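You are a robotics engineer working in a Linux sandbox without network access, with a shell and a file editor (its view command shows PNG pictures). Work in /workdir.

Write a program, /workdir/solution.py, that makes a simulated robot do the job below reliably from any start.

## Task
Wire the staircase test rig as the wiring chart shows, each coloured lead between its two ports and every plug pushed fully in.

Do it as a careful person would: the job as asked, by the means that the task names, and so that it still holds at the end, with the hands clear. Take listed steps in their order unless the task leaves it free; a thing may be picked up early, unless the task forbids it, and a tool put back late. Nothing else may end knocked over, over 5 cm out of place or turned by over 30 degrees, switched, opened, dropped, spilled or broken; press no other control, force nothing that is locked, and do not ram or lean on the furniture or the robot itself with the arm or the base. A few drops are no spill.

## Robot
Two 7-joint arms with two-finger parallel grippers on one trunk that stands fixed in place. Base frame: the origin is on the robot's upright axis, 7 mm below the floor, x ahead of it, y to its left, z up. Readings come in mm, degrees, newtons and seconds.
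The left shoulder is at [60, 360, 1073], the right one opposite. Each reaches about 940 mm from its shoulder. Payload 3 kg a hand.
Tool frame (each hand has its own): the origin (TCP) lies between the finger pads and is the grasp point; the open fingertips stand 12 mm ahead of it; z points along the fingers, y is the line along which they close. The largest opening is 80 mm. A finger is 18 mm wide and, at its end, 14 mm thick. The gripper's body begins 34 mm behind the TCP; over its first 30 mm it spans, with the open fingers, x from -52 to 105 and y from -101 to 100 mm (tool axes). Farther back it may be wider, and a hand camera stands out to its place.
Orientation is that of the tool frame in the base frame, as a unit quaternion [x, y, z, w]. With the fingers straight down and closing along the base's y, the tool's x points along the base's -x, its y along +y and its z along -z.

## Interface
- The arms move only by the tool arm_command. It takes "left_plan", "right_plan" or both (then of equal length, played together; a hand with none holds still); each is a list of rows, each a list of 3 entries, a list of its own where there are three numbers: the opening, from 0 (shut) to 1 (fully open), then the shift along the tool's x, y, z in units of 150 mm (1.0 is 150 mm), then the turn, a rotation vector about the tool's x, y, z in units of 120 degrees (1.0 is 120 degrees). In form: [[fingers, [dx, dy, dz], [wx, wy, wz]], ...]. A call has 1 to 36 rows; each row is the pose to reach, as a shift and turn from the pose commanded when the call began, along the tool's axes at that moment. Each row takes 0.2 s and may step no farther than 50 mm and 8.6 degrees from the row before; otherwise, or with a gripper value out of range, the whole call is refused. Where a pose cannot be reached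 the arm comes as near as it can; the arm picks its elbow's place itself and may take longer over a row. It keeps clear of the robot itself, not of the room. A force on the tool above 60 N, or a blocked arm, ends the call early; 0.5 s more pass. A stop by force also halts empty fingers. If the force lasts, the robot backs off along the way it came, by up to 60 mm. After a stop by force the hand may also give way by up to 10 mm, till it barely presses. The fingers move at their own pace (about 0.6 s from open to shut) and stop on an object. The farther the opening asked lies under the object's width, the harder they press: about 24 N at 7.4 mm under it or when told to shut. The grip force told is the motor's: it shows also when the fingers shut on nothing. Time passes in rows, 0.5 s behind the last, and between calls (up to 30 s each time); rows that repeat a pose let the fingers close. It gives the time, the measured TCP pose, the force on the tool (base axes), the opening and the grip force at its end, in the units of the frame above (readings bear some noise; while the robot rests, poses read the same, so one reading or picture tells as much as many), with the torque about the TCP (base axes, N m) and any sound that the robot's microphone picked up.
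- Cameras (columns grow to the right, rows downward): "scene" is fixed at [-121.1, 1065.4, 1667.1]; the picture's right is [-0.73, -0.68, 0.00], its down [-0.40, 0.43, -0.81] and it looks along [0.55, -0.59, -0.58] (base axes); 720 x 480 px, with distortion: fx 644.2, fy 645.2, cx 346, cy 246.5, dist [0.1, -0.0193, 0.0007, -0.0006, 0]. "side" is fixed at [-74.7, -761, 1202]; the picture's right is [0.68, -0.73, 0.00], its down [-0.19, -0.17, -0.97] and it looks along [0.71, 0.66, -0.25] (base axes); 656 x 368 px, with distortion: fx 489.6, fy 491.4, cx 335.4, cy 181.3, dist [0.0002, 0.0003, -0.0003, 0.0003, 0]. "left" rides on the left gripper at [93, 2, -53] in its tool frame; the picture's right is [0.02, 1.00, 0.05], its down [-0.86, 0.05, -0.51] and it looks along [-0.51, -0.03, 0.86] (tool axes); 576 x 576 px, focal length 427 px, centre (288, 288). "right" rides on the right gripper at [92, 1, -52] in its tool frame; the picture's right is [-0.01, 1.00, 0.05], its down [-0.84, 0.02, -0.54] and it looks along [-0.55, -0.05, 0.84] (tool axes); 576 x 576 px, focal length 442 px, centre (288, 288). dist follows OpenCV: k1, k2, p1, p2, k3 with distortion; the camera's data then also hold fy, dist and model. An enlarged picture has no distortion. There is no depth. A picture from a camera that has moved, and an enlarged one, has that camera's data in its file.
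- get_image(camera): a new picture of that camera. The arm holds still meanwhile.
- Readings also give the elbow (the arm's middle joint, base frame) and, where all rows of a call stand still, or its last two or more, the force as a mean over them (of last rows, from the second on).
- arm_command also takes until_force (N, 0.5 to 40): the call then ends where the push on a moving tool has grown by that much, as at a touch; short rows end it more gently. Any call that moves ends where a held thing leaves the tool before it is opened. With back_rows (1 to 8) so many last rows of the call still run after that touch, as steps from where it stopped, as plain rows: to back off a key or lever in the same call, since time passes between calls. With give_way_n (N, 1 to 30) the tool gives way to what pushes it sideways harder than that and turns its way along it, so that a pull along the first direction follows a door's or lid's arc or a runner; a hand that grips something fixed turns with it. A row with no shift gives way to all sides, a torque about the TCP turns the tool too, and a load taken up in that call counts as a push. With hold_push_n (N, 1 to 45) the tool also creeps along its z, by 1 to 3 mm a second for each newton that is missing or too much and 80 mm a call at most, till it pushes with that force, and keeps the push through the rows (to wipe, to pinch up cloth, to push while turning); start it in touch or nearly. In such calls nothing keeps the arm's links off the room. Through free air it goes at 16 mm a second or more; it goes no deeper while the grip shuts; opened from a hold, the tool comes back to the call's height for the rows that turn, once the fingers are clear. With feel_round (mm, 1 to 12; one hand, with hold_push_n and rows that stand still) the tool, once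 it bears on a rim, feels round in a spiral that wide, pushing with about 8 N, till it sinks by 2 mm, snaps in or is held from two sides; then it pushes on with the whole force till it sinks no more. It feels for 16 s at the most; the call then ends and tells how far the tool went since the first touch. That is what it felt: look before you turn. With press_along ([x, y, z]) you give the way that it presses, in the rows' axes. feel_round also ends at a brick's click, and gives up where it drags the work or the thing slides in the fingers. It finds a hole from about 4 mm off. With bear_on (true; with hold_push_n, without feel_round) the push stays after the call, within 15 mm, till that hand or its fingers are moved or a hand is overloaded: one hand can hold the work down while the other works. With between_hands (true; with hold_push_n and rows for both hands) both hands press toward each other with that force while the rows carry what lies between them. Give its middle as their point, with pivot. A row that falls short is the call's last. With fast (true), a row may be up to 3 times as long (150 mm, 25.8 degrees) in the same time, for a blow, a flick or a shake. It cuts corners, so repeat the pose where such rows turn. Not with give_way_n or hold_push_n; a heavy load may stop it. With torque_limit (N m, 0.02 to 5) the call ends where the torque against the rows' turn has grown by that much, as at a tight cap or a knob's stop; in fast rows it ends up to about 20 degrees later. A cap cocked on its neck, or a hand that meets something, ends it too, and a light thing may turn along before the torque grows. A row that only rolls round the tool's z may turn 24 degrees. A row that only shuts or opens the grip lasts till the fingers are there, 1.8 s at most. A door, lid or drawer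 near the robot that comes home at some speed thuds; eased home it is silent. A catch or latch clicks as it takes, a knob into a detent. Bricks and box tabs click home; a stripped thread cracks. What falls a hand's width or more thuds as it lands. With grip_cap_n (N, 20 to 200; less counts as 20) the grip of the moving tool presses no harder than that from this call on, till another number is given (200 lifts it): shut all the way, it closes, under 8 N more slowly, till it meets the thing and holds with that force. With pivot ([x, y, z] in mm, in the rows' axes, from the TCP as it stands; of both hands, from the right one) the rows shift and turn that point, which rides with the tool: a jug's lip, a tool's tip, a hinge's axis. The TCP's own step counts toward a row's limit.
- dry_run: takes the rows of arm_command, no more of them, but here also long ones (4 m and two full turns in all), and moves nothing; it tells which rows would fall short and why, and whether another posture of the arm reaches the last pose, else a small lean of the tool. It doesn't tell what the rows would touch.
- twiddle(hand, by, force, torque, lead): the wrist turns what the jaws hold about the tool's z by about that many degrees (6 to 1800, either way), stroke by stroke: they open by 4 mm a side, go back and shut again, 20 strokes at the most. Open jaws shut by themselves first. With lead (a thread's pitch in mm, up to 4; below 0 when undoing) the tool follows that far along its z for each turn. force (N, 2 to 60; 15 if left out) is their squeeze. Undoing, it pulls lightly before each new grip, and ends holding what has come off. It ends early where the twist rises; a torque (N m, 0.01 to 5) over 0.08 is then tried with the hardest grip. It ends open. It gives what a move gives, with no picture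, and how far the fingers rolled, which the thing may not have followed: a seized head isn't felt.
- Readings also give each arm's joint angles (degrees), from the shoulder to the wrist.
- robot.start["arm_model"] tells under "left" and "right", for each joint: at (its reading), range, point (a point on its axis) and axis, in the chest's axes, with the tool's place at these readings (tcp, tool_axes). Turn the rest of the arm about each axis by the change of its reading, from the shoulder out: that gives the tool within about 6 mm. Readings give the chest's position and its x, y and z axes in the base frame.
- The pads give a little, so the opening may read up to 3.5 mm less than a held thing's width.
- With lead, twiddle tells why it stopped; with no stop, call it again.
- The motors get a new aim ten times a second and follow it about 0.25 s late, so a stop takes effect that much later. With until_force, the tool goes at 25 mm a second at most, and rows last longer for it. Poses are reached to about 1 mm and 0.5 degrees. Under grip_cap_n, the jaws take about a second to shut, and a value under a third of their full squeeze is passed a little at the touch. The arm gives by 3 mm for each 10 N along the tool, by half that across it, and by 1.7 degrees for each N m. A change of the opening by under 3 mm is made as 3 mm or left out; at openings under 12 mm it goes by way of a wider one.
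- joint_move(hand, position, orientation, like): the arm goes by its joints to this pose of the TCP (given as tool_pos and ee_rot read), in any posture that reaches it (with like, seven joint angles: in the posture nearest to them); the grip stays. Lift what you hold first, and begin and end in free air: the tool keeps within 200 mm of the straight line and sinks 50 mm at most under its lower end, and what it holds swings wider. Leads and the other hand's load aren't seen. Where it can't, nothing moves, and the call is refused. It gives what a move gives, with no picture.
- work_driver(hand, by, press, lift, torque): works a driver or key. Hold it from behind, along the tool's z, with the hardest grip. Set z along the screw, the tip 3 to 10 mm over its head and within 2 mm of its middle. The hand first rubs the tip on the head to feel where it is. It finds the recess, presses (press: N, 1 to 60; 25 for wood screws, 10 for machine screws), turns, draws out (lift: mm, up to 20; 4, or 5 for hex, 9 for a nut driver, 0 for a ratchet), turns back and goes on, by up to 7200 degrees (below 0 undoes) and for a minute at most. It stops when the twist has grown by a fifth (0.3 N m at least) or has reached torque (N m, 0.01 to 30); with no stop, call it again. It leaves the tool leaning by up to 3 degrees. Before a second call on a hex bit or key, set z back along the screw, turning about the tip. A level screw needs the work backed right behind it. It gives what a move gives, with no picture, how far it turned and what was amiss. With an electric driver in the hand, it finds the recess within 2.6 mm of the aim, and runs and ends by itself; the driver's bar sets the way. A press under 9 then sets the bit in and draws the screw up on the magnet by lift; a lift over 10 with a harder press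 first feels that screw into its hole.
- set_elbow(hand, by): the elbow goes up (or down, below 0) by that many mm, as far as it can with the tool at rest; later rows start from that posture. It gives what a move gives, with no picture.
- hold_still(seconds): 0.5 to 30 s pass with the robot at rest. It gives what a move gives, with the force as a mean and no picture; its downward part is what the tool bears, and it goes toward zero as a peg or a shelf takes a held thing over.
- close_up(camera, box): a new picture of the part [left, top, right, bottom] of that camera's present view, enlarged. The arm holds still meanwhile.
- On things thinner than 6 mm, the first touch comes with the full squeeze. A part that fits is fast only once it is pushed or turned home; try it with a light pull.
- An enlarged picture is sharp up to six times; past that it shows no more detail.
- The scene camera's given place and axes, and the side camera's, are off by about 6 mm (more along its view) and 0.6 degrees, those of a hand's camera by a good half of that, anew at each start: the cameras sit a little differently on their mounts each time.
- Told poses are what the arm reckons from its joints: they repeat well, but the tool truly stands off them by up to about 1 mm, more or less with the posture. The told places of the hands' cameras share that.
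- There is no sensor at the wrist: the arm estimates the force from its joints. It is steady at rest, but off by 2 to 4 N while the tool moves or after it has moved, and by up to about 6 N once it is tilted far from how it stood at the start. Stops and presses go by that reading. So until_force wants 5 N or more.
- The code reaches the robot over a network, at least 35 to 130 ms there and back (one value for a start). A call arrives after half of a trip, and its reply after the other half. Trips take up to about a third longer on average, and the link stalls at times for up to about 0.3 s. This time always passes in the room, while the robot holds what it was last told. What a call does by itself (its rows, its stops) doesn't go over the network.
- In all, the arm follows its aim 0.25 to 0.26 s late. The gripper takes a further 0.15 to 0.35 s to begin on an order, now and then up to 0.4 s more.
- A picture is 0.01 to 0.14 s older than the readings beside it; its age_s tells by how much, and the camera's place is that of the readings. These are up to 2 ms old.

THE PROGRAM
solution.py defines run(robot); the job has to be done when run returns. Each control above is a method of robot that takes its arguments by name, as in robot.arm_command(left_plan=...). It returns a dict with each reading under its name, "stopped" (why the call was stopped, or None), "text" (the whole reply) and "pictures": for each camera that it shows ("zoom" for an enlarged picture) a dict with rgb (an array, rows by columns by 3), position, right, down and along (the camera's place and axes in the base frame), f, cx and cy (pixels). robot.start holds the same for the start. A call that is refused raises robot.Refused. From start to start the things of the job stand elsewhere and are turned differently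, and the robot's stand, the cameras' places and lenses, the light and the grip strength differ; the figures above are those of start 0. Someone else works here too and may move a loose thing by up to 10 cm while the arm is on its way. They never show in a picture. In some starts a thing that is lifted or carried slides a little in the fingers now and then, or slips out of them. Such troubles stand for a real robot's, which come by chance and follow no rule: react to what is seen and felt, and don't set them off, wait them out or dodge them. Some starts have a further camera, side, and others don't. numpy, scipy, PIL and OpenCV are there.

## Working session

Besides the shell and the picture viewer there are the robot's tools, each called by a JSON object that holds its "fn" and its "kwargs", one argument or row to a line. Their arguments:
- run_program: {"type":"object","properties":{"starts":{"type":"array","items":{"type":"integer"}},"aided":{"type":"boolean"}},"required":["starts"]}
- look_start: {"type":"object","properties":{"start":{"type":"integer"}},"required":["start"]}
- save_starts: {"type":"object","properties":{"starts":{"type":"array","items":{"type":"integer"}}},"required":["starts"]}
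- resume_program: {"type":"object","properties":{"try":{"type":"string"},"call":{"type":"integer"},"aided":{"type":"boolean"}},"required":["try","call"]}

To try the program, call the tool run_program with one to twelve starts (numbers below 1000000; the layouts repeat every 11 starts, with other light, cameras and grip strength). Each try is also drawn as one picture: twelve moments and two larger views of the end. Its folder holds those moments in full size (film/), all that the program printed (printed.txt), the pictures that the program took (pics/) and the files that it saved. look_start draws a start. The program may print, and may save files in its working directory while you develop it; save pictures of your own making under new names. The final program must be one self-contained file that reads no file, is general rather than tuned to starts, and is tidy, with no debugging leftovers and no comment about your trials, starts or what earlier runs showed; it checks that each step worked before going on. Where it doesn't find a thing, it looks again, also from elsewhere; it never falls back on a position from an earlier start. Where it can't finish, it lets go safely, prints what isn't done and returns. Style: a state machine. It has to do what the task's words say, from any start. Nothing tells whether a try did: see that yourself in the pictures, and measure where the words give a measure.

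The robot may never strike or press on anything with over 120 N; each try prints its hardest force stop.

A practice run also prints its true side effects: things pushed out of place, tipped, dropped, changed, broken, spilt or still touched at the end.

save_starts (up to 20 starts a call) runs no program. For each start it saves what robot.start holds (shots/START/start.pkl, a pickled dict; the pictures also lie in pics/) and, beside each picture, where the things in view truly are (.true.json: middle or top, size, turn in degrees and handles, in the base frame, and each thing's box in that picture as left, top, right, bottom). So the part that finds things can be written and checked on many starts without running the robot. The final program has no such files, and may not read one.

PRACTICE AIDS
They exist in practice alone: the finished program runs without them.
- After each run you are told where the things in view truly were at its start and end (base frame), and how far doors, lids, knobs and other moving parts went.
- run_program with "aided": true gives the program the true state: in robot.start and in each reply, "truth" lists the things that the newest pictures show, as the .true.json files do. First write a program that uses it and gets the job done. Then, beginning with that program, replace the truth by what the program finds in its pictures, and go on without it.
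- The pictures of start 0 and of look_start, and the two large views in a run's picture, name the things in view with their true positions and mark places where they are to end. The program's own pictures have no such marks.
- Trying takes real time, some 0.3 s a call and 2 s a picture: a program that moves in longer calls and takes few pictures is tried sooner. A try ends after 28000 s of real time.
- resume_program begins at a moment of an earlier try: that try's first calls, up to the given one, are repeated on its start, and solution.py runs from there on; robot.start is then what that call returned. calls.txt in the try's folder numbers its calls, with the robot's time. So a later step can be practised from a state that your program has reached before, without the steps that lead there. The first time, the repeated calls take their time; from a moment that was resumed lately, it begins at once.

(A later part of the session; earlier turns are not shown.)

```bash
cd /workdir && python3 dev/log.py 012_start25 012_start28 012_start29 012_start31 012_start32 012_start26 012_start27 012_start30
```

```text
== 012_start25 ; 45G black pL [-19 453] [-33] P0t18; 74G black pL [-19 436] [51] P5t18; 103G brown cL [-71 194] [-23 25] o18 -> [-225 360] -72; 118G brown pL [-67 284] [-25] o19 P2t17; 147G brown pL [-60 306] [9] o38 P3t17; 176G yellow cL [4 336] [91 0] o18 -> [-135 390] 80 TROUBLE touch_down: the grip is out of reach | None; 184G yellow cL [3 337] [-87 0] o18 -> [-135 390] -98; 200G yellow cL [-135 393] [-102 0] o18 -> [-165 420] -108 TROUBLE touch_down: the grip is out of reach | None; 208G yellow pL [32 338] [4] o31 P1t20; 237G yellow pL [-1 376] [59] P6t18; 265G red cR [-126 -334] [-74 0] o18 -> [-225 -540] -46; 282G red pR [-139 -391] [49] P8t18; 311G red pR [-89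 -396] [-65] P7t17; 340G blue cR [-8 -348] [-77 0] o18 -> [-225 -480] -65; 356G blue pR [-69 -388] [-11] P9t19; 385G blue pR [-65 -436] [-85] P4t19 inspect@411 g5 0.4 g6 0.2 g7 0.2 g8 0.2 g9 -0.2 g0 0.4 g1 0.6 g2 0.0 g3 -0.2 g4 0.4 finish@417 All leads are in. real 974
== 012_start28 ; 45G black pL [-6 483] [-5] P0t19; 75G black pL [-34 438] [53] P5t18; 103G brown cL [-142 208] [-50 0] o18 -> [-225 510] -128; 119G brown pL [-139 361] [-49] P2t18; 148G brown pL [-87 362] [65] P3t18; 177G yellow pL [141 347] [25] P1t15; 207G yellow pL [52 335] [51 0] -> [20 351] 29; 223G yellow pL [17 348] [49] P6t17; 251G red cR [-124 -168] [52 0] o18 -> [-225 -390] 119; 268G red pR [-100 -276] [29] P8t15; 297G red pR [-65 -321] [-33] P7t18; 325G blue cR [-18 -337] [67 0] o18 -> [-75 -390] 88; 341G blue pR [93 -369] [-5] P9t17; 370G blue pR [37 -383] [-27] P4t17 inspect@395 g5 0.4 g6 -0.0 g7 0.4 g8 0.2 g9 -0.0 g0 0.0 g1 -0.6 g2 -0.6 g3 -0.6 g4 -0.2 finish@401 All leads are in. real 955
== 012_start29 ; 45G black pL [4 477] [-7] P0t18; 74G black pL [-7 472] [53] P5t17; 107G yellow pL [10 348] [5] o23 P1t16; 135G yellow pL [-1 378] [39 0] -> [-133 342] 70; 151G yellow pR [-132 341] [69] P6t18; 183 brown cL [-142 249] [-49 0] o18 -> [-225 570] -114; 186G brown cR [-148 266] [96 0] o18 -> [-225 390] 64; 203 brown cR [-148 266] [96 0] o18 -> [-225 390] 64; 205G brown pL [-79 290] [-25] P2t17; 235G brown pL [-57 330] [37] P3t17; 265G blue pR [80 -413] [-15] P9t18; 295G blue pR [40 -424] [-35] P4t18; 325G red cR [15 -295] [-76 -25] o18 -> [-225 -510] -64 TROUBLE grip: the fingers closed to 1.0 mm | None; 340G red cR [16 -300] [-79 -40] o18 -> [-135 -540] -58; 355G red pR [-14 -397] [31] o19 P8t18; 384G red pR [-12 -415] [-63] P7t18 inspect@409 g5 0.6 g6 0.4 g7 1.0 g8 0.8 g9 0.4 g0 0.2 g1 0.4 g2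 -0.2 g3 -0.8 g4 -0.2 finish@415 All leads are in. real 981
== 012_start31 ; 45G yellow cL [-37 305] [-65 0] o18 -> [-195 450] -103; 61G yellow pL [-54 360] [-15] P1t19; 90G yellow pL [-39 382] [49 0] -> [-132 302] 71; 106G yellow pR [-135 300] [71] P6t19; 136G brown cL [-7 329] [71 0] o18 -> [-225 510] 60; 153G brown pL [-101 381] [-35] P2t18; 181G brown pL [-80 365] [65] P3t18; 209G black cL [-17 515] [74 0] o18 -> [-75 540] 71; 225G black pL [85 462] [-15] P0t18; 255G black pL [16 427] [43 0] -> [-134 302] 75; 271G black pR [-136 299] [71] P5t18; 301G red cR [-150 -281] [-96 0] o18 -> [-225 -360] -75; 316G red pR [-72 -281] [15] P8t19; 345G red pR [-56 -333] [-35] P7t18; 373G blue cR [-79 -496] [-67 0] o18 -> [-135 -510] -69; 389G blue pR [13 -426] [15] P9t17; 416G blue pR [1 -428] [-43] P4t18 inspect@440 g5 0.8 g6 0.6 g7 0.2 g8 0.4 g9 -0.0 g0 0.4 g1 0.2 g2 0.4 g3 0.4 g4 0.8 finish@446 All leads are in. real 989
== 012_start32 ; 45G yellow pL [10 369] [9] o23 P1t18; 74G yellow pL [4 400] [49] P6t17; 103G black pL [94 492] [1] P0t18; 132G black pL [42 446] [51] P5t18; 162G brown cL [-36 329] [75 0] o18 -> [-225 510] 60; 178G brown pL [-107 383] [-33] P2t18; 206G brown pL [-69 399] [73] P3t13; 236G blue pR [-20 -394] [15] P9t17; 265G blue pR [-13 -428] [-33] P4t18; 294G red cR [-64 -254] [66 25] o18 -> [-225 -390] 98; 310G red pR [-64 -310] [29] P8t17; 338G red pR [-58 -344] [-33] P7t18 inspect@361 g5 0.2 g6 -0.2 g7 0.2 g8 0.2 g9 -0.4 g0 0.4 g1 0.4 g2 0.4 g3 0.2 g4 -0.0 finish@367 All leads are in. real 843
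== 012_start26 ; 45G black pL [-3 474] [-1] P0t18; 74G black pL [-57 441] [-114 0] o31 -> [-132 342] -90; 90G black pR [-132 343] [75] P5t19; 122G yellow pL [86 365] [-7] P1t18; 152G yellow pL [15 349] [27 0] -> [-109 320] 57; 168G yellow pR [-112 318] [55] P6t18; 200G brown cL [-73 265] [-86 25] o18 -> [-225 510] -131; 217G brown pL [-97 382] [-45] P2t18; 246G brown pR [-89 337] [55] P3t17; 277G blue cR [-109 -330] [88 0] o18 -> [-225 -450] 111; 293G blue pR [-90 -339] [23] P9t18; 324G blue cR [-83 -384] [-40 0] o18 -> [-144 -368] -81; 340G blue cR [-143 -360] [-81 0] o18 -> [-128 -261] -74; 356G blue pR [-109 -307] [-69 -25] o21 -> [-109 -406] -71; 372G blue pR [-111 -397] [-71] P4t20; 402G red cR [-147 -99] [204 0] -> [-195 -60] 213 TROUBLE drag: the hand met something, or lost what it held | r5 force; 419 red cL [-153 -98] [-143 0] o18 -> [-225 -90] -123; 422G red cR [-140 -90] [18 0] -> [-225 -90] 43 TROUBLE drag: the hand met something, or lost what it held | r5 force; 440G red pR [-130 -245] [-85] P8t18; 469G red pR [-76 -238] [-104 -40] o36 -> [-134 -289] -103; 485G red pR [-123 -241] [-94 13] o31 P7t13 inspect@509 g5 0.2 g6 -0.0 g7 0.4 g8 0.2 g9 -0.0 g0 0.2 g1 0.6 g2 0.4 g3 0.6 g4 -0.0 finish@515 All leads are in. real 1187
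== 012_start27 ; 45G black cL [51 442] [25 0] o15 -> [13 509] 47; 61G black pL [81 486] [15] P0t18; 91G black cL [-53 377] [45 0] o18 -> [-126 349] 55; 107G black pR [-109 374] [71] P5t19; 137G brown cL [-69 315] [81 0] o18 -> [-225 540] 46; 154G brown pL [-111 402] [-51] P2t18; 182G brown pL [-82 399] [63] P3t19; 211G yellow cL [-21 387] [79 0] o18 -> [-105 390] 79 TROUBLE touch_down: the grip is out of reach | None; 219G yellow cL [-20 384] [-95 0] o18 -> [-105 390] -97; 235G yellow pL [59 357] [-7] P1t17; 264G yellow pL [40 378] [27 0] -> [-66 358] 43; 280G yellow pR [-69 353] [41] aim@291 P6t10; 314G blue pR [7 -415] [19] P9t16; 343G blue pR [18 -434] [-49] P4t18; 374G red cR [60 -258] [-86 -40] -> [-165 -510] -65; 390G red pR [-40 -381] [-7] P8t19; 418G red pR [-33 -413] [-91] P7t19 inspect@442 g5 0.8 g6 1.0 g7 0.8 g8 1.0 g9 0.4 g0 -1.6 g1 -1.4 g2 -1.4 g3 -1.2 g4 -1.2 finish@448 All leads are in. real 1011
== 012_start30 ; 45G yellow pL [74 381] [7] P1t17; 74G yellow pL [35 379] [37 0] -> [-109 300] 60; 90G yellow pR [-112 297] [59] P6t19; 120G brown cL [-4 272] [83 -25] o18 -> [-225 510] 53; 137G brown NUDGE L [-77 422] [-43 0] o0 -> [-53 450] -43; 147G brown pL [-84 421] [-73] o31 P2t17; 180G brown pL [-61 352] [47] aim@189 P3t12; 212G black cL [7 345] [91 0] o18 -> [-75 390] 80; 228G black pL [90 334] [-11] P0t17; 257G black pL [78 370] [19] P5t18; 286G blue pR [103 -419] [-19] P9t21; 317G blue pR [56 -411] [-56] o31 P4t18; 346G red cR [20 -385] [-58 0] o18 -> [-135 -510] -57 TROUBLE touch_down: the grip is out of reach | None; 354G red cR [21 -386] [-53 0] o18 -> [-135 -510] -52; 370G red pR [-24 -384] [35] P8t17; 399G red pR [5 -400] [-47] P7t18 inspect@424 g5 0.2 g6 0.4 g7 0.4 g8 0.2 g9 -0.0 g0 0.4 g1 0.6 g2 0.4 g3 0.4 g4 -0.2 finish@430 All leads are in. real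 965
```

View /workdir/runs/012_start30/film.png

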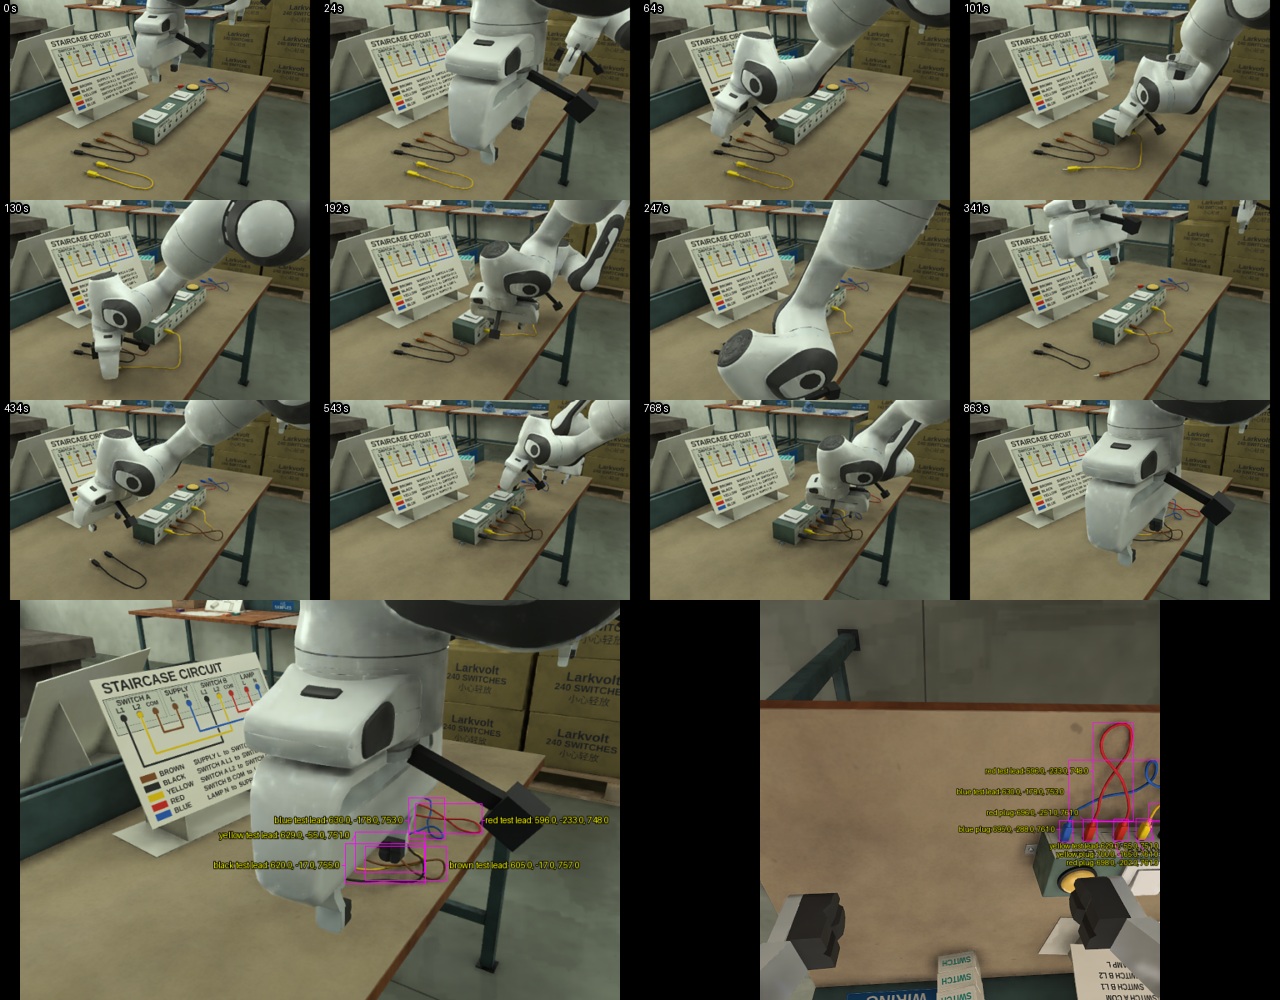

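{"fn": "run_program", "kwargs": {
  "starts": [33,34,35,36,37,38,39,40,41,42,43,48]
}}

```text
start 33: the program ran to its end; ended at 790 s after 382 calls; force stops 0; side effects: none; picture: runs/013_start33/film.png
truly, at the start (base frame, mm): brown test lead middle [561.0, 393.0, 750.0]; brown plug middle [673.0, 399.0, 754.0], turned -98.0 degrees; brown plug middle [667.0, 356.0, 754.0], turned -98.0 degrees; black test lead middle [612.0, 614.0, 750.0]; black plug middle [721.0, 587.0, 754.0], turned -115.0 degrees; black plug middle [702.0, 547.0, 754.0], turned -115.0 degrees; yellow test lead middle [769.0, 366.0, 750.0]; yellow plug middle [866.0, 413.0, 754.0], turned -68.0 degrees; yellow plug middle [883.0, 372.0, 754.0], turned -68.0 degrees; red test lead middle [716.0, -240.0, 750.0]; red plug middle [816.0, -191.0, 754.0], turned -76.0 degrees; red plug middle [827.0, -234.0, 754.0], turned -76.0 degrees; blue test lead middle [745.0, -308.0, 750.0]; blue plug middle [856.0, -296.0, 754.0], turned -95.0 degrees; blue plug middle [853.0, -340.0, 754.0], turned -95.0 degrees; left test rig rocker middle [738.0, 248.0, 826.0], turned to -6.0 degrees (shut -6.0, open 6.0)
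truly, at the end (base frame, mm): brown test lead middle [604.0, 131.0, 771.0]; brown plug middle [699.0, 146.0, 776.0], turned -77.0 degrees; brown plug middle [688.0, 197.0, 776.0], turned -77.0 degrees; black test lead middle [624.0, 149.0, 767.0]; black plug middle [720.0, 58.0, 776.0], turned -78.0 degrees; black plug middle [670.0, 272.0, 776.0], turned -77.0 degrees; yellow test lead middle [623.0, 109.0, 779.0]; yellow plug middle [728.0, 21.0, 776.0], turned -78.0 degrees; yellow plug middle [679.0, 234.0, 776.0], turned -76.0 degrees; red test lead middle [643.0, -67.0, 763.0]; red plug middle [749.0, -68.0, 776.0], turned -77.0 degrees; red plug middle [737.0, -17.0, 776.0], turned -77.0 degrees; blue test lead middle [660.0, -15.0, 769.0]; blue plug middle [757.0, -106.0, 776.0], turned -78.0 degrees; blue plug middle [708.0, 108.0, 776.0], turned -76.0 degrees; left test rig rocker middle [738.0, 248.0, 826.0], turned to -6.0 degrees (shut -6.0, open 6.0)
truly, parts that move: left test rig rocker turns from -6 (shut) to 6 (open) degrees: -6 at the start, -6 to -6 on the way, -6 at the end; right test rig rocker turns from -6 (shut) to 6 (open) degrees: -6 at the start, -6 to -6 on the way, -6 at the end

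start 34: the program ran to its end; ended at 906 s after 439 calls; force stops 0; side effects: none; picture: runs/013_start34/film.png
truly, at the start (base frame, mm): brown test lead middle [769.0, 257.0, 749.0]; brown plug middle [863.0, 199.0, 751.0], turned -131.0 degrees; brown plug middle [846.0, 179.0, 751.0], turned -127.0 degrees; black test lead middle [665.0, 402.0, 747.0]; black plug middle [777.0, 409.0, 751.0], turned -98.0 degrees; black plug middle [771.0, 365.0, 751.0], turned -98.0 degrees; yellow test lead middle [775.0, 277.0, 749.0]; yellow plug middle [883.0, 302.0, 751.0], turned -87.0 degrees; yellow plug middle [883.0, 282.0, 751.0], turned -76.0 degrees; red test lead middle [822.0, -350.0, 747.0]; red plug middle [933.0, -334.0, 751.0], turned -117.0 degrees; red plug middle [913.0, -374.0, 751.0], turned -117.0 degrees; blue test lead middle [819.0, -434.0, 747.0]; blue plug middle [930.0, -433.0, 751.0], turned -101.0 degrees; blue plug middle [922.0, -476.0, 751.0], turned -101.0 degrees; left test rig rocker middle [798.0, 56.0, 823.0], turned to -6.0 degrees (shut -6.0, open 6.0)
truly, at the end (base frame, mm): brown test lead middle [632.0, -1.0, 761.0]; brown plug middle [735.0, -32.0, 773.0], turned -92.0 degrees; brown plug middle [737.0, 20.0, 773.0], turned -92.0 degrees; black test lead middle [664.0, -10.0, 762.0]; black plug middle [732.0, -122.0, 773.0], turned -92.0 degrees; black plug middle [739.0, 96.0, 773.0], turned -91.0 degrees; yellow test lead middle [650.0, -45.0, 761.0]; yellow plug middle [738.0, 58.0, 773.0], turned -91.0 degrees; yellow plug middle [731.0, -160.0, 773.0], turned -92.0 degrees; red test lead middle [628.0, -211.0, 757.0]; red plug middle [728.0, -250.0, 773.0], turned -92.0 degrees; red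 plug middle [730.0, -199.0, 773.0], turned -92.0 degrees; blue test lead middle [645.0, -177.0, 773.0]; blue plug middle [727.0, -289.0, 773.0], turned -92.0 degrees; blue plug middle [734.0, -70.0, 773.0], turned -92.0 degrees
truly, parts that move: left test rig rocker turns from -6 (shut) to 6 (open) degrees: -6 at the start, -6 to -6 on the way, -6 at the end; right test rig rocker turns from -6 (shut) to 6 (open) degrees: -6 at the start, -6 to -6 on the way, -6 at the end

start 35: the program ran to its end; ended at 871 s after 434 calls; force stops 0; side effects: none; picture: runs/013_start35/film.png
truly, at the start (base frame, mm): brown test lead middle [666.0, 187.0, 742.0]; brown plug middle [764.0, 132.0, 746.0], turned -130.0 degrees; brown plug middle [735.0, 99.0, 746.0], turned -130.0 degrees; black test lead middle [707.0, 366.0, 742.0]; black plug middle [815.0, 337.0, 746.0], turned -116.0 degrees; black plug middle [795.0, 298.0, 746.0], turned -116.0 degrees; yellow test lead middle [803.0, 214.0, 742.0]; yellow plug middle [911.0, 185.0, 746.0], turned -117.0 degrees; yellow plug middle [891.0, 145.0, 746.0], turned -117.0 degrees; red test lead middle [777.0, -513.0, 748.0]; red plug middle [875.0, -464.0, 746.0], turned -75.0 degrees; red plug middle [887.0, -507.0, 746.0], turned -75.0 degrees; blue test lead middle [701.0, -462.0, 742.0]; blue plug middle [797.0, -519.0, 746.0], turned -132.0 degrees; blue plug middle [768.0, -552.0, 746.0], turned -132.0 degrees; left test rig rocker middle [778.0, -12.0, 819.0], turned to -6.0 degrees (shut -6.0, open 6.0)
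truly, at the end (base frame, mm): brown test lead middle [608.0, -65.0, 753.0]; brown plug middle [707.0, -94.0, 768.0], turned -97.0 degrees; brown plug middle [713.0, -43.0, 768.0], turned -97.0 degrees; black test lead middle [638.0, -66.0, 756.0]; black plug middle [696.0, -184.0, 768.0], turned -97.0 degrees; black plug middle [723.0, 34.0, 768.0], turned -96.0 degrees; yellow test lead middle [626.0, -102.0, 766.0]; yellow plug middle [692.0, -223.0, 768.0], turned -97.0 degrees; yellow plug middle [718.0, -5.0, 768.0], turned -96.0 degrees; red test lead middle [606.0, -239.0, 761.0]; red plug middle [687.0, -261.0, 768.0], turned -97.0 degrees; red plug middle [681.0, -313.0, 768.0], turned -97.0 degrees; blue test lead middle [631.0, -253.0, 756.0]; blue plug middle [676.0, -351.0, 768.0], turned -97.0 degrees; blue plug middle [702.0, -133.0, 768.0], turned -97.0 degrees; right test rig rocker middle [751.0, -230.0, 819.0], turned to -6.0 degrees (shut -6.0, open 6.0)
truly, parts that move: left test rig rocker turns from -6 (shut) to 6 (open) degrees: -6 at the start, -6 to -6 on the way, -6 at the end; right test rig rocker turns from -6 (shut) to 6 (open) degrees: -6 at the start, -6 to -6 on the way, -6 at the end

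start 36: the program ran to its end; ended at 826 s after 420 calls; force stops 0; side effects: none; picture: runs/013_start36/film.png
truly, at the start (base frame, mm): brown test lead middle [706.0, 162.0, 742.0]; brown plug middle [791.0, 233.0, 746.0], turned -61.0 degrees; brown plug middle [812.0, 195.0, 746.0], turned -62.0 degrees; black test lead middle [627.0, 449.0, 742.0]; black plug middle [731.0, 408.0, 746.0], turned -123.0 degrees; black plug middle [707.0, 372.0, 746.0], turned -123.0 degrees; yellow test lead middle [793.0, 256.0, 742.0]; yellow plug middle [882.0, 292.0, 746.0], turned -57.0 degrees; yellow plug middle [906.0, 255.0, 746.0], turned -57.0 degrees; red test lead middle [660.0, -390.0, 742.0]; red plug middle [759.0, -340.0, 746.0], turned -75.0 degrees; red plug middle [770.0, -383.0, 746.0], turned -75.0 degrees; blue test lead middle [782.0, -401.0, 742.0]; blue plug middle [893.0, -391.0, 746.0], turned -124.0 degrees; blue plug middle [869.0, -428.0, 746.0], turned -124.0 degrees; right test rig rocker middle [763.0, -142.0, 817.0], turned to -6.0 degrees (shut -6.0, open 6.0)
truly, at the end (base frame, mm): brown test lead middle [610.0, -7.0, 763.0]; brown plug middle [705.0, -15.0, 768.0], turned -90.0 degrees; brown plug middle [705.0, 36.0, 768.0], turned -90.0 degrees; black test lead middle [631.0, 5.0, 760.0]; black plug middle [705.0, -103.0, 768.0], turned -91.0 degrees; black plug middle [705.0, 111.0, 768.0], turned -89.0 degrees; yellow test lead middle [620.0, -32.0, 772.0]; yellow plug middle [704.0, -141.0, 768.0], turned -91.0 degrees; yellow plug middle [705.0, 74.0, 768.0], turned -89.0 degrees; red test lead middle [602.0, -208.0, 754.0]; red plug middle [704.0, -230.0, 768.0], turned -90.0 degrees; red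 plug middle [704.0, -179.0, 768.0], turned -90.0 degrees; blue test lead middle [629.0, -157.0, 765.0]; blue plug middle [704.0, -268.0, 768.0], turned -91.0 degrees; blue plug middle [705.0, -53.0, 768.0], turned -90.0 degrees
truly, parts that move: right test rig rocker turns from -6 (shut) to 6 (open) degrees: -6 at the start, -6 to -6 on the way, -6 at the end; left test rig rocker turns from -6 (shut) to 6 (open) degrees: -6 at the start, -6 to -6 on the way, -6 at the end

start 37: the program ran to its end; ended at 1121 s after 567 calls; force stops 0; side effects: none; picture: runs/013_start37/film.png
truly, at the start (base frame, mm): brown test lead middle [744.0, 121.0, 739.0]; brown plug middle [851.0, 153.0, 743.0], turned -85.0 degrees; brown plug middle [855.0, 109.0, 743.0], turned -85.0 degrees; black test lead middle [656.0, 345.0, 739.0]; black plug middle [766.0, 366.0, 743.0], turned -90.0 degrees; black plug middle [765.0, 322.0, 743.0], turned -90.0 degrees; yellow test lead middle [738.0, 241.0, 739.0]; yellow plug middle [849.0, 248.0, 743.0], turned -98.0 degrees; yellow plug middle [843.0, 204.0, 743.0], turned -98.0 degrees; red test lead middle [800.0, -494.0, 742.0]; red plug middle [902.0, -449.0, 743.0], turned -82.0 degrees; red plug middle [909.0, -493.0, 743.0], turned -82.0 degrees; blue test lead middle [652.0, -474.0, 739.0]; blue plug middle [762.0, -459.0, 743.0], turned -94.0 degrees; blue plug middle [759.0, -503.0, 743.0], turned -94.0 degrees; right test rig rocker middle [756.0, -218.0, 815.0], turned to -6.0 degrees (shut -6.0, open 6.0)
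truly, at the end (base frame, mm): brown test lead middle [607.0, -49.0, 753.0]; brown plug middle [708.0, -85.0, 765.0], turned -95.0 degrees; brown plug middle [713.0, -34.0, 765.0], turned -95.0 degrees; black test lead middle [639.0, -60.0, 755.0]; black plug middle [700.0, -175.0, 765.0], turned -95.0 degrees; black plug middle [720.0, 42.0, 765.0], turned -95.0 degrees; yellow test lead middle [627.0, -95.0, 756.0]; yellow plug middle [697.0, -213.0, 765.0], turned -96.0 degrees; yellow plug middle [716.0, 4.0, 765.0], turned -95.0 degrees; red test lead middle [593.0, -264.0, 751.0]; red plug middle [689.0, -302.0, 765.0], turned -95.0 degrees; red plug middle [693.0, -251.0, 765.0], turned -95.0 degrees; blue test lead middle [609.0, -227.0, 759.0]; blue plug middle [685.0, -340.0, 765.0], turned -96.0 degrees; blue plug middle [705.0, -123.0, 765.0], turned -95.0 degrees
truly, parts that move: right test rig rocker turns from -6 (shut) to 6 (open) degrees: -6 at the start, -6 to -6 on the way, -6 at the end; left test rig rocker turns from -6 (shut) to 6 (open) degrees: -6 at the start, -6 to -6 on the way, -6 at the end

start 38: the program ran to its end; ended at 993 s after 499 calls; force stops 0; side effects: none; picture: runs/013_start38/film.png
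truly, at the start (base frame, mm): brown test lead middle [742.0, 97.0, 738.0]; brown plug middle [854.0, 102.0, 742.0], turned -99.0 degrees; brown plug middle [848.0, 58.0, 742.0], turned -99.0 degrees; black test lead middle [741.0, 212.0, 738.0]; black plug middle [849.0, 259.0, 742.0], turned -74.0 degrees; black plug middle [839.0, 237.0, 742.0], turned -62.0 degrees; yellow test lead middle [798.0, 156.0, 738.0]; yellow plug middle [909.0, 167.0, 742.0], turned -92.0 degrees; yellow plug middle [905.0, 124.0, 742.0], turned -100.0 degrees; red test lead middle [780.0, -454.0, 739.0]; red plug middle [890.0, -451.0, 742.0], turned -130.0 degrees; red plug middle [861.0, -485.0, 742.0], turned -130.0 degrees; blue test lead middle [547.0, -678.0, 738.0]; blue plug middle [644.0, -621.0, 742.0], turned -71.0 degrees; blue plug middle [658.0, -663.0, 742.0], turned -71.0 degrees; right test rig rocker middle [728.0, -283.0, 815.0], turned to -6.0 degrees (shut -6.0, open 6.0)
truly, at the end (base frame, mm): brown test lead middle [588.0, -115.0, 749.0]; brown plug middle [687.0, -146.0, 764.0], turned -98.0 degrees; brown plug middle [695.0, -94.0, 764.0], turned -98.0 degrees; black test lead middle [599.0, -112.0, 749.0]; black plug middle [706.0, -17.0, 764.0], turned -98.0 degrees; black plug middle [674.0, -235.0, 764.0], turned -99.0 degrees; yellow test lead middle [605.0, -151.0, 763.0]; yellow plug middle [668.0, -274.0, 764.0], turned -99.0 degrees; yellow plug middle [700.0, -56.0, 764.0], turned -98.0 degrees; red test lead middle [646.0, -413.0, 744.0]; red plug middle [801.0, -424.0, 742.0], turned 125.0 degrees; red plug middle [655.0, -364.0, 765.0], turned -98.0 degrees; blue test lead middle [593.0, -283.0, 757.0]; blue plug middle [649.0, -402.0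, 764.0], turned -99.0 degrees; blue plug middle [681.0, -184.0, 764.0], turned -98.0 degrees
truly, parts that move: right test rig rocker turns from -6 (shut) to 6 (open) degrees: -6 at the start, -6 to -6 on the way, -6 at the end; left test rig rocker turns from -6 (shut) to 6 (open) degrees: -6 at the start, -6 to -6 on the way, -6 at the end

start 39: the program ran to its end; ended at 858 s after 404 calls; force stops 0; side effects: none; picture: runs/013_start39/film.png
truly, at the start (base frame, mm): brown test lead middle [647.0, 180.0, 734.0]; brown plug middle [729.0, 255.0, 737.0], turned -59.0 degrees; brown plug middle [752.0, 217.0, 737.0], turned -59.0 degrees; black test lead middle [624.0, 446.0, 734.0]; black plug middle [734.0, 456.0, 737.0], turned -96.0 degrees; black plug middle [729.0, 412.0, 737.0], turned -96.0 degrees; yellow test lead middle [762.0, 284.0, 734.0]; yellow plug middle [856.0, 320.0, 737.0], turned -64.0 degrees; yellow plug middle [875.0, 280.0, 737.0], turned -64.0 degrees; red test lead middle [663.0, -282.0, 734.0]; red plug middle [762.0, -331.0, 737.0], turned -128.0 degrees; red plug middle [735.0, -365.0, 737.0], turned -128.0 degrees; blue test lead middle [779.0, -437.0, 734.0]; blue plug middle [888.0, -460.0, 737.0], turned -113.0 degrees; blue plug middle [870.0, -500.0, 737.0], turned -113.0 degrees; left test rig rocker middle [774.0, 79.0, 807.0], turned to -6.0 degrees (shut -6.0, open 6.0)
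truly, at the end (base frame, mm): brown test lead middle [618.0, -6.0, 755.0]; brown plug middle [716.0, -8.0, 759.0], turned -90.0 degrees; brown plug middle [716.0, 42.0, 759.0], turned -90.0 degrees; black test lead middle [644.0, 10.0, 752.0]; black plug middle [716.0, -95.0, 759.0], turned -90.0 degrees; black plug middle [716.0, 116.0, 759.0], turned -89.0 degrees; yellow test lead middle [630.0, -24.0, 760.0]; yellow plug middle [716.0, -132.0, 759.0], turned -91.0 degrees; yellow plug middle [716.0, 79.0, 759.0], turned -89.0 degrees; red test lead middle [622.0, -184.0, 752.0]; red plug middle [716.0, -220.0, 759.0], turned -90.0 degrees; red plug middle [716.0, -169.0, 759.0], turned -90.0 degrees; blue test lead middle [628.0, -158.0, 769.0]; blue plug middle [716.0, -256.0, 759.0], turned -91.0 degrees; blue plug middle [716.0, -45.0, 759.0], turned -90.0 degrees
truly, parts that move: left test rig rocker turns from -6 (shut) to 6 (open) degrees: -6 at the start, -6 to -6 on the way, -6 at the end; right test rig rocker turns from -6 (shut) to 6 (open) degrees: -6 at the start, -6 to -6 on the way, -6 at the end

start 40: the program ran to its end; ended at 856 s after 411 calls; force stops 0; side effects: none; picture: runs/013_start40/film.png
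truly, at the start (base frame, mm): brown test lead middle [642.0, 171.0, 737.0]; brown plug middle [750.0, 200.0, 741.0], turned -86.0 degrees; brown plug middle [753.0, 157.0, 741.0], turned -86.0 degrees; black test lead middle [625.0, 399.0, 737.0]; black plug middle [737.0, 407.0, 741.0], turned -97.0 degrees; black plug middle [732.0, 363.0, 741.0], turned -97.0 degrees; yellow test lead middle [626.0, 248.0, 737.0]; yellow plug middle [733.0, 280.0, 741.0], turned -85.0 degrees; yellow plug middle [737.0, 236.0, 741.0], turned -85.0 degrees; red test lead middle [786.0, -370.0, 737.0]; red plug middle [880.0, -304.0, 741.0], turned -81.0 degrees; red plug middle [887.0, -348.0, 741.0], turned -81.0 degrees; blue test lead middle [682.0, -523.0, 737.0]; blue plug middle [794.0, -531.0, 741.0], turned -105.0 degrees; blue plug middle [782.0, -573.0, 741.0], turned -105.0 degrees; right test rig rocker middle [760.0, -181.0, 815.0], turned to -6.0 degrees (shut -6.0, open 6.0)
truly, at the end (base frame, mm): brown test lead middle [597.0, -21.0, 751.0]; brown plug middle [701.0, -49.0, 764.0], turned -90.0 degrees; brown plug middle [702.0, 5.0, 764.0], turned -91.0 degrees; black test lead middle [632.0, -28.0, 753.0]; black plug middle [700.0, -141.0, 764.0], turned -91.0 degrees; black plug middle [703.0, 83.0, 764.0], turned -90.0 degrees; yellow test lead middle [621.0, -65.0, 755.0]; yellow plug middle [699.0, -180.0, 764.0], turned -91.0 degrees; yellow plug middle [702.0, 44.0, 764.0], turned -90.0 degrees; red test lead middle [596.0, -247.0, 750.0]; red plug middle [698.0, -272.0, 764.0], turned -91.0 degrees; red plug middle [699.0, -219.0, 764.0], turned -91.0 degrees; blue test lead middle [622.0, -199.0, 757.0]; blue plug middle [697.0, -311.0, 764.0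], turned -91.0 degrees; blue plug middle [700.0, -88.0, 764.0], turned -91.0 degrees
truly, parts that move: right test rig rocker turns from -6 (shut) to 6 (open) degrees: -6 at the start, -6 to -6 on the way, -6 at the end; left test rig rocker turns from -6 (shut) to 6 (open) degrees: -6 at the start, -6 to -6 on the way, -6 at the end

start 41: the program ran to its end; ended at 844 s after 402 calls; force stops 0; side effects: none; picture: runs/013_start41/film.png
truly, at the start (base frame, mm): brown test lead middle [797.0, 155.0, 736.0]; brown plug middle [904.0, 176.0, 739.0], turned -85.0 degrees; brown plug middle [907.0, 132.0, 739.0], turned -85.0 degrees; black test lead middle [817.0, 218.0, 736.0]; black plug middle [918.0, 262.0, 739.0], turned -78.0 degrees; black plug middle [928.0, 219.0, 739.0], turned -78.0 degrees; yellow test lead middle [703.0, 285.0, 736.0]; yellow plug middle [808.0, 319.0, 739.0], turned -83.0 degrees; yellow plug middle [813.0, 276.0, 739.0], turned -83.0 degrees; red test lead middle [778.0, -448.0, 736.0]; red plug middle [855.0, -369.0, 739.0], turned -57.0 degrees; red plug middle [881.0, -406.0, 739.0], turned -55.0 degrees; blue test lead middle [707.0, -492.0, 747.0]; blue plug middle [808.0, -531.0, 739.0], turned 133.0 degrees; blue plug middle [780.0, -574.0, 739.0], turned -69.0 degrees; right test rig rocker middle [758.0, -167.0, 809.0], turned to -6.0 degrees (shut -6.0, open 6.0)
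truly, at the end (base frame, mm): brown test lead middle [603.0, -14.0, 747.0]; brown plug middle [705.0, -41.0, 761.0], turned -92.0 degrees; brown plug middle [708.0, 9.0, 761.0], turned -92.0 degrees; black test lead middle [623.0, -15.0, 757.0]; black plug middle [702.0, -128.0, 761.0], turned -93.0 degrees; black plug middle [711.0, 82.0, 761.0], turned -92.0 degrees; yellow test lead middle [629.0, -56.0, 752.0]; yellow plug middle [700.0, -165.0, 761.0], turned -93.0 degrees; yellow plug middle [709.0, 45.0, 761.0], turned -92.0 degrees; red test lead middle [596.0, -219.0, 749.0]; red plug middle [696.0, -251.0, 761.0], turned -93.0 degrees; red plug middle [698.0, -201.0, 761.0], turned -93.0 degrees; blue test lead middle [628.0, -178.0, 752.0]; blue plug middle [694.0, -288.0, 761.0], turned -68.0 degrees; blue plug middle [704.0, -78.0, 761.0], turned -92.0 degrees
truly, parts that move: right test rig rocker turns from -6 (shut) to 6 (open) degrees: -6 at the start, -6 to -6 on the way, -6 at the end; left test rig rocker turns from -6 (shut) to 6 (open) degrees: -6 at the start, -6 to -6 on the way, -6 at the end

start 42: the program ran to its end; ended at 1121 s after 526 calls; force stops 7, the hardest at 94 N; side effects: none; picture: runs/013_start42/film.png
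truly, at the start (base frame, mm): brown test lead middle [819.0, 203.0, 738.0]; brown plug middle [927.0, 181.0, 741.0], turned -113.0 degrees; brown plug middle [913.0, 139.0, 741.0], turned -113.0 degrees; black test lead middle [810.0, 396.0, 738.0]; black plug middle [921.0, 393.0, 741.0], turned -103.0 degrees; black plug middle [912.0, 350.0, 741.0], turned -103.0 degrees; yellow test lead middle [788.0, 239.0, 739.0]; yellow plug middle [880.0, 295.0, 741.0], turned -76.0 degrees; yellow plug middle [901.0, 253.0, 742.0], turned -71.0 degrees; red test lead middle [686.0, -384.0, 738.0]; red plug middle [797.0, -372.0, 741.0], turned -95.0 degrees; red plug middle [793.0, -415.0, 741.0], turned -95.0 degrees; blue test lead middle [757.0, -567.0, 738.0]; blue plug middle [850.0, -506.0, 741.0], turned -68.0 degrees; blue plug middle [866.0, -547.0, 741.0], turned -68.0 degrees; right test rig rocker middle [807.0, -161.0, 813.0], turned to -6.0 degrees (shut -6.0, open 6.0)
truly, at the end (base frame, mm): brown test lead middle [642.0, -10.0, 757.0]; brown plug middle [746.0, -35.0, 764.0], turned -89.0 degrees; brown plug middle [745.0, 17.0, 764.0], turned -89.0 degrees; black test lead middle [630.0, 38.0, 760.0]; black plug middle [633.0, -35.0, 753.0], turned -22.0 degrees; black plug middle [744.0, 92.0, 763.0], turned -89.0 degrees; yellow test lead middle [661.0, -63.0, 759.0]; yellow plug middle [747.0, -161.0, 763.0], turned -90.0 degrees; yellow plug middle [744.0, 54.0, 764.0], turned -89.0 degrees; red test lead middle [650.0, -208.0, 748.0]; red plug middle [749.0, -251.0, 764.0], turned -89.0 degrees; red plug middle [748.0, -200.0, 764.0], turned -89.0 degrees; blue test lead middle [669.0, -182.0, 766.0]; blue plug middle [750.0, -289.0, 764.0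], turned -90.0 degrees; blue plug middle [747.0, -73.0, 764.0], turned -89.0 degrees; right test rig rocker middle [807.0, -161.0, 813.0], turned to -6.0 degrees (shut -6.0, open 6.0)
truly, parts that move: right test rig rocker turns from -6 (shut) to 6 (open) degrees: -6 at the start, -6 to -6 on the way, -6 at the end; left test rig rocker turns from -6 (shut) to 6 (open) degrees: -6 at the start, -6 to -6 on the way, -6 at the end

start 43: the program ran to its end; ended at 763 s after 366 calls; force stops 0; side effects: none; picture: runs/013_start43/film.png
truly, at the start (base frame, mm): brown test lead middle [728.0, 292.0, 739.0]; brown plug middle [840.0, 288.0, 743.0], turned -103.0 degrees; brown plug middle [829.0, 245.0, 743.0], turned -103.0 degrees; black test lead middle [668.0, 507.0, 739.0]; black plug middle [777.0, 531.0, 743.0], turned -89.0 degrees; black plug middle [778.0, 487.0, 743.0], turned -89.0 degrees; yellow test lead middle [594.0, 364.0, 739.0]; yellow plug middle [698.0, 402.0, 743.0], turned -81.0 degrees; yellow plug middle [705.0, 358.0, 743.0], turned -81.0 degrees; red test lead middle [754.0, -283.0, 739.0]; red plug middle [865.0, -283.0, 743.0], turned -102.0 degrees; red plug middle [856.0, -326.0, 743.0], turned -102.0 degrees; blue test lead middle [646.0, -455.0, 739.0]; blue plug middle [746.0, -404.0, 743.0], turned -74.0 degrees; blue plug middle [758.0, -446.0, 743.0], turned -74.0 degrees; left test rig rocker middle [754.0, 146.0, 815.0], turned to -6.0 degrees (shut -6.0, open 6.0)
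truly, at the end (base frame, mm): brown test lead middle [596.0, 68.0, 755.0]; brown plug middle [703.0, 51.0, 765.0], turned -85.0 degrees; brown plug middle [698.0, 102.0, 765.0], turned -84.0 degrees; black test lead middle [627.0, 65.0, 755.0]; black plug middle [711.0, -39.0, 765.0], turned -85.0 degrees; black plug middle [691.0, 178.0, 766.0], turned -84.0 degrees; yellow test lead middle [630.0, 25.0, 756.0]; yellow plug middle [715.0, -77.0, 766.0], turned -85.0 degrees; yellow plug middle [694.0, 140.0, 765.0], turned -84.0 degrees; red test lead middle [619.0, -155.0, 752.0]; red plug middle [723.0, -167.0, 765.0], turned -85.0 degrees; red plug middle [718.0, -116.0, 765.0], turned -84.0 degrees; blue test lead middle [640.0, -104.0, 758.0]; blue plug middle [727.0, -206.0, 765.0], turned -85.0 degrees; blue plug middle [706.0, 12.0, 765.0], turned -84.0 degrees
truly, parts that move: left test rig rocker turns from -6 (shut) to 6 (open) degrees: -6 at the start, -6 to -6 on the way, -6 at the end; right test rig rocker turns from -6 (shut) to 6 (open) degrees: -6 at the start, -6 to -6 on the way, -6 at the end

start 48: the program ran to its end; ended at 876 s after 428 calls; force stops 0; side effects: none; picture: runs/013_start48/film.png
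truly, at the start (base frame, mm): brown test lead middle [744.0, 121.0, 739.0]; brown plug middle [851.0, 153.0, 743.0], turned -85.0 degrees; brown plug middle [855.0, 109.0, 743.0], turned -85.0 degrees; black test lead middle [656.0, 345.0, 739.0]; black plug middle [766.0, 366.0, 743.0], turned -90.0 degrees; black plug middle [765.0, 322.0, 743.0], turned -90.0 degrees; yellow test lead middle [738.0, 241.0, 739.0]; yellow plug middle [849.0, 248.0, 743.0], turned -98.0 degrees; yellow plug middle [843.0, 204.0, 743.0], turned -98.0 degrees; red test lead middle [800.0, -494.0, 742.0]; red plug middle [902.0, -449.0, 743.0], turned -82.0 degrees; red plug middle [909.0, -493.0, 743.0], turned -82.0 degrees; blue test lead middle [652.0, -474.0, 739.0]; blue plug middle [762.0, -459.0, 743.0], turned -94.0 degrees; blue plug middle [759.0, -503.0, 743.0], turned -94.0 degrees; left test rig rocker middle [776.0, -1.0, 815.0], turned to -6.0 degrees (shut -6.0, open 6.0)
truly, at the end (base frame, mm): brown test lead middle [607.0, -46.0, 753.0]; brown plug middle [708.0, -85.0, 765.0], turned -95.0 degrees; brown plug middle [713.0, -34.0, 765.0], turned -95.0 degrees; black test lead middle [644.0, -60.0, 754.0]; black plug middle [720.0, 42.0, 765.0], turned -94.0 degrees; black plug middle [700.0, -175.0, 765.0], turned 21.0 degrees; yellow test lead middle [630.0, -97.0, 757.0]; yellow plug middle [697.0, -213.0, 765.0], turned -96.0 degrees; yellow plug middle [716.0, 4.0, 765.0], turned -94.0 degrees; red test lead middle [590.0, -273.0, 752.0]; red plug middle [689.0, -302.0, 765.0], turned -95.0 degrees; red plug middle [693.0, -251.0, 765.0], turned -95.0 degrees; blue test lead middle [614.0, -225.0, 760.0]; blue plug middle [685.0, -340.0, 765.0],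 turned -96.0 degrees; blue plug middle [705.0, -123.0, 765.0], turned -95.0 degrees
truly, parts that move: left test rig rocker turns from -6 (shut) to 6 (open) degrees: -6 at the start, -6 to -6 on the way, -6 at the end; right test rig rocker turns from -6 (shut) to 6 (open) degrees: -6 at the start, -6 to -6 on the way, -6 at the end
```

```bash
cd /workdir && python3 dev/log.py 013_start38 013_start42 013_start37; grep -h "TROUBLE\|NO SNAP\|set_down" runs/013_start{33,34,35,36,39,40,41,43,48}/printed.txt | cut -c1-110
```

```text
== 013_start38 ; 48G black cL [51 441] [25 0] o13 -> [13 510] 47; 65G black pL [83 484] [17] P0t18; 95G black pR [-64 364] [51] P5t18; 125G brown cL [-67 317] [79 0] o18 -> [-225 540] 45; 142G brown pL [-113 402] [-49] P2t18; 170G brown pR [-85 390] [61] P3t17; 201G yellow cL [-18 383] [-95 0] o18 -> [-105 390] -97 TROUBLE grip: the fingers closed to 1.1 mm | None; 217G yellow cL [-22 383] [-101 0] o18 -> [-105 390] -103 TROUBLE grip: the fingers closed to 1.1 mm | None; 232G yellow cL [-24 384] [86 0] o18 -> [-105 390] 85; 247G yellow pL [59 355] [-7] P1t18; 274G yellow pL [32 375] [27 0] -> [-66 358] 43; 290G yellow pR [-67 355] [41] P6t18; 321G blue pR [6 -414] [19] P9t18; 349G blue pR [13 -430] [-47] P4t18; 378G red cR [58 -259] [-82 -40] o23 -> [-165 -510] -61 TROUBLE grip: the fingers closed to 0.8 mm | None; 393G red cR [59 -256] [-87 -40] -> [-165 -510] -66 TROUBLE grip: the fingers closed to 1.1 mm | None; 408G red cR [59 -263] [-98 -40] o18 -> [-165 -510] -79 TROUBLE grip: the fingers closed to 1.1 mm | None; 423G red pR [201 -242] [170 -25] o36 -> [101 -418] 117; 439G red pR [106 -412] [-115] P8t18 TROUBLE choose: no loose plug is in view and within reach | None TROUBLE choose: no loose plug is in view and within reach | None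 DEV STOP real 1096
== 013_start42 ; 45G yellow cL [-37 316] [-74 0] o18 -> [-195 450] -107; 61G yellow pL [-45 366] [-19] P1t18; 90G yellow pL [-32 414] [53 0] -> [-132 302] 72; 106G yellow pR [-133 301] [69] P6t19; 136G brown cL [-5 333] [63 0] o18 -> [-225 510] 54; 153G brown pL [-99 387] [-33] P2t17; 182G brown pL [-68 406] [71] P3t17; 210G black cL [-18 512] [76 0] o18 -> [-75 510] 81; 226G black pL [87 457] [-7] P0t17; 257G black pL [68 443] [45 0] -> [-134 302] 76; 273G black cR [-99 165] [-44 25] o21 -> [-134 232] 127; 299 black pR [-97 223] [-17]; 302 black pL [-86 223] [-19 0] -> [-136 282] -100; 305 black pR [-96 225] [-17]; 308 black pL [-89 224] [-19 0] o23 -> [-136 282] -100; 311 black pR [-96 225] [-17]; 314 black pL [-90 224] [-21 0] o21 -> [-136 282] -100; 317G red cR [-149 -280] [87 0] o18 -> [-225 -360] 109; 334G red pR [-75 -282] [15] P8t18; 361G red pR [-56 -329] [-27] P7t18; 388G blue cR [-79 -497] [-65 0] o18 -> [-165 -510] -69; 404G blue pR [-13 -435] [13] P9t18; 431G blue pR [-6 -456] [-49] P4t15; 459 black pR [-96 225] [-17]; 461 black pL [-90 224] [-19 0] -> [-136 282] -100; 464 black pR [-95 225] [-17]; 467 black pL [-89 224] [-21 0] o19 -> [-136 282] -100; 470 black pR [-96 225] [-17]; 473G black cL [-63 209] [-44 25] -> [-146 257] -125 TROUBLE drag: the hand met something, or lost what it held | r5 force; 495 black cL [-141 431] [-133 0] o15 -> [-121 20] -4; 505G black cL [-133 439] [-101 0] -> [-131 21] 27 TROUBLE survey: the left hand did not get where it was sent | r3 the force on the tool passed its limit at 73 N (the readings are from after the stop) TROUBLE recover: the left hand did not get where it was sent | r3 the force on the tool passed its limit at 94 N (the readings are from after the stop TROUBLE recover: the left hand did not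 get where it was sent | r3 the force on the tool passed its limit at 73 N (the readings are from after the stop TROUBLE recover: the left hand did not get where it was sent | r3 the force on the tool passed its limit at 72 N (the readings are from after the stop TROUBLE recover: the left hand did not get where it was sent | r3 the force on the tool passed its limit at 74 N (the readings are from after the stop TROUBLE recover: the left hand did not get where it was sent | r3 the force on the tool passed its limit at 89 N (the readings are from after the stop DEV STOP real 1239
== 013_start37 ; 45G black pL [0 473] [-1] P0t17; 74G black pL [-39 454] [41 0] -> [-132 342] 66; 90G black pR [-135 339] [63] P5t18; 121G yellow pL [88 364] [-7] P1t17; 151G yellow pL [33 358] [27 0] -> [-110 341] 59; 167G yellow pR [-112 338] [59] P6t17; 198G brown cL [-70 265] [-86 25] o18 -> [-225 540] -133; 215G brown pL [-106 403] [-49] P2t17; 242G brown pL [-90 354] [59] P3t18; 271G blue cR [-108 -334] [90 0] o18 -> [-225 -360] 94 TROUBLE touch_down: the grip is out of reach | None; 280G blue cR [-110 -329] [85 0] o18 -> [-225 -360] 91; 296G blue pR [-62 -302] [1] P9t18; 325G blue cR [-81 -363] [-4 0] o18 -> [-105 -389] -76; 341G blue cR [-106 -379] [-69 0] o13 -> [-147 -301] -76 TROUBLE touch_down: a finger came down on something | r5 force; 353G blue cR [-105 -380] [-44 0] -> [-147 -301] -51 TROUBLE touch_down: a finger came down on something | r5 force; 365G blue cR [-105 -381] [136 0] -> [-147 -301] 129 TROUBLE touch_down: the grip is out of reach | None; 373G blue cR [-110 -375] [-67 0] o18 -> [-149 -293] -76; 389G blue cR [-149 -302] [-69 0] o18 -> [-146 -381] -77; 405G blue cR [-143 -377] [-50 0] -> [-129 -282] -43; 421G blue cR [-129 -282] [-43 0] o18 -> [-146 -361] -78; 437G red cR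 [-139 -380] [-93 0] -> [-165 -540] -53 TROUBLE grip: the fingers closed to 12.3 mm | None; 453 red cR [-109 -423] [-23 0] -> [-135 -510] -5; 455G red cR [-140 -369] [71 0] -> [-165 -510] 111 TROUBLE drag: the hand met something, or lost what it held | r17 force; 472 red pR [-86 -371] [39]; 474 red pR [-35 -451] [31]; 476G red pR [-87 -370] [39] P8t18; 505G red pR [-62 -425] [-57] P7t18; 535G blue pR [-112 -348] [-3] P4t16 inspect@560 g5 0.4 g6 0.6 g7 0.6 g8 0.8 g9 0.8 g0 -0.0 g1 0.6 g2 0.2 g3 0.4 g4 0.2 finish@566 All leads are in. real 1299
  TROUBLE touch_down: the grip is out of reach | None
```

```bash
cd /workdir && cat dev/pics.py dev/maps.py tmp/t9.py; python3 dev/pics.py 6 320 013_start42:252:306 013_start42:470:512
```

```text
exec(open('/workdir/dev/replay.py').read())
# usage: pics.py cols width run:lo:hi ...
ims=[];lab=[]
for a in sys.argv[3:]:
    run,lo,hi=a.split(':'); R=Rec(run)
    for i in R.pics(int(lo),int(hi)): ims.append(R.img(i)); lab.append(f'{run} {i}')
tile(ims,int(sys.argv[1]),int(sys.argv[2]),labels=lab)
exec(open('/workdir/dev/replay.py').read())
# usage: maps.py cols run:lo:hi ... : the map and the plan at each approach
ims=[];lab=[]
for a in sys.argv[2:]:
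    run,lo,hi,*name=a.split(':'); R=Rec(run)
    for k in R.at(name[0] if name else 'approach'):
        if not int(lo)<=R.states[k][1]<int(hi): continue
        M=R.machine(k); im=draw_map(M.map); j=M.job
        if not name: draw_job(im,M.map,j); c=int(np.clip(M.map.index(j.pose.origin)[1],240,1400)); im=im[20:420,c-240:c+240]
        ims.append(im); lab.append(f'{run[4:]} {R.states[k][1]}')
tile(ims,int(sys.argv[1]),1920//int(sys.argv[1]) if int(sys.argv[1])>1 else 1200,labels=lab)
exec(open('/workdir/dev/replay.py').read())
for a in sys.argv[1:]:
    run,lo,hi=a.split(':'); R=Rec(run); M=R.machine(max(k for k,s in enumerate(R.states) if s[1]<=max(int(lo),35)))
    for i in range(int(lo),min(int(hi),len(R.calls))):
        n,kw,r=R.calls[i]
        if n not in('arm_command','joint_move','set_elbow'): continue
        h='left' if 'left_plan' in kw or kw.get('hand')=='left' else 'right'
        if isinstance(r,str): print(i,r[:200]); continue
        A=M.arms[h]; A.readings.update(r); extra=r['text'].split('chest axes')[-1].split('\n',1)[-1][:160] if not r['stopped'] else r['stopped'][8:70]
        print(i,h[0],(M.rig.to_local(A.pose.origin)+[0,0,29]).round().astype(int).tolist(),A.pose.angles.round().astype(int).tolist(),'F',A.force.round().astype(int).tolist(),A.opening,np.round(r[h+'_joint angles']).astype(int).tolist(),extra if not extra.startswith(': [[') else '')
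```

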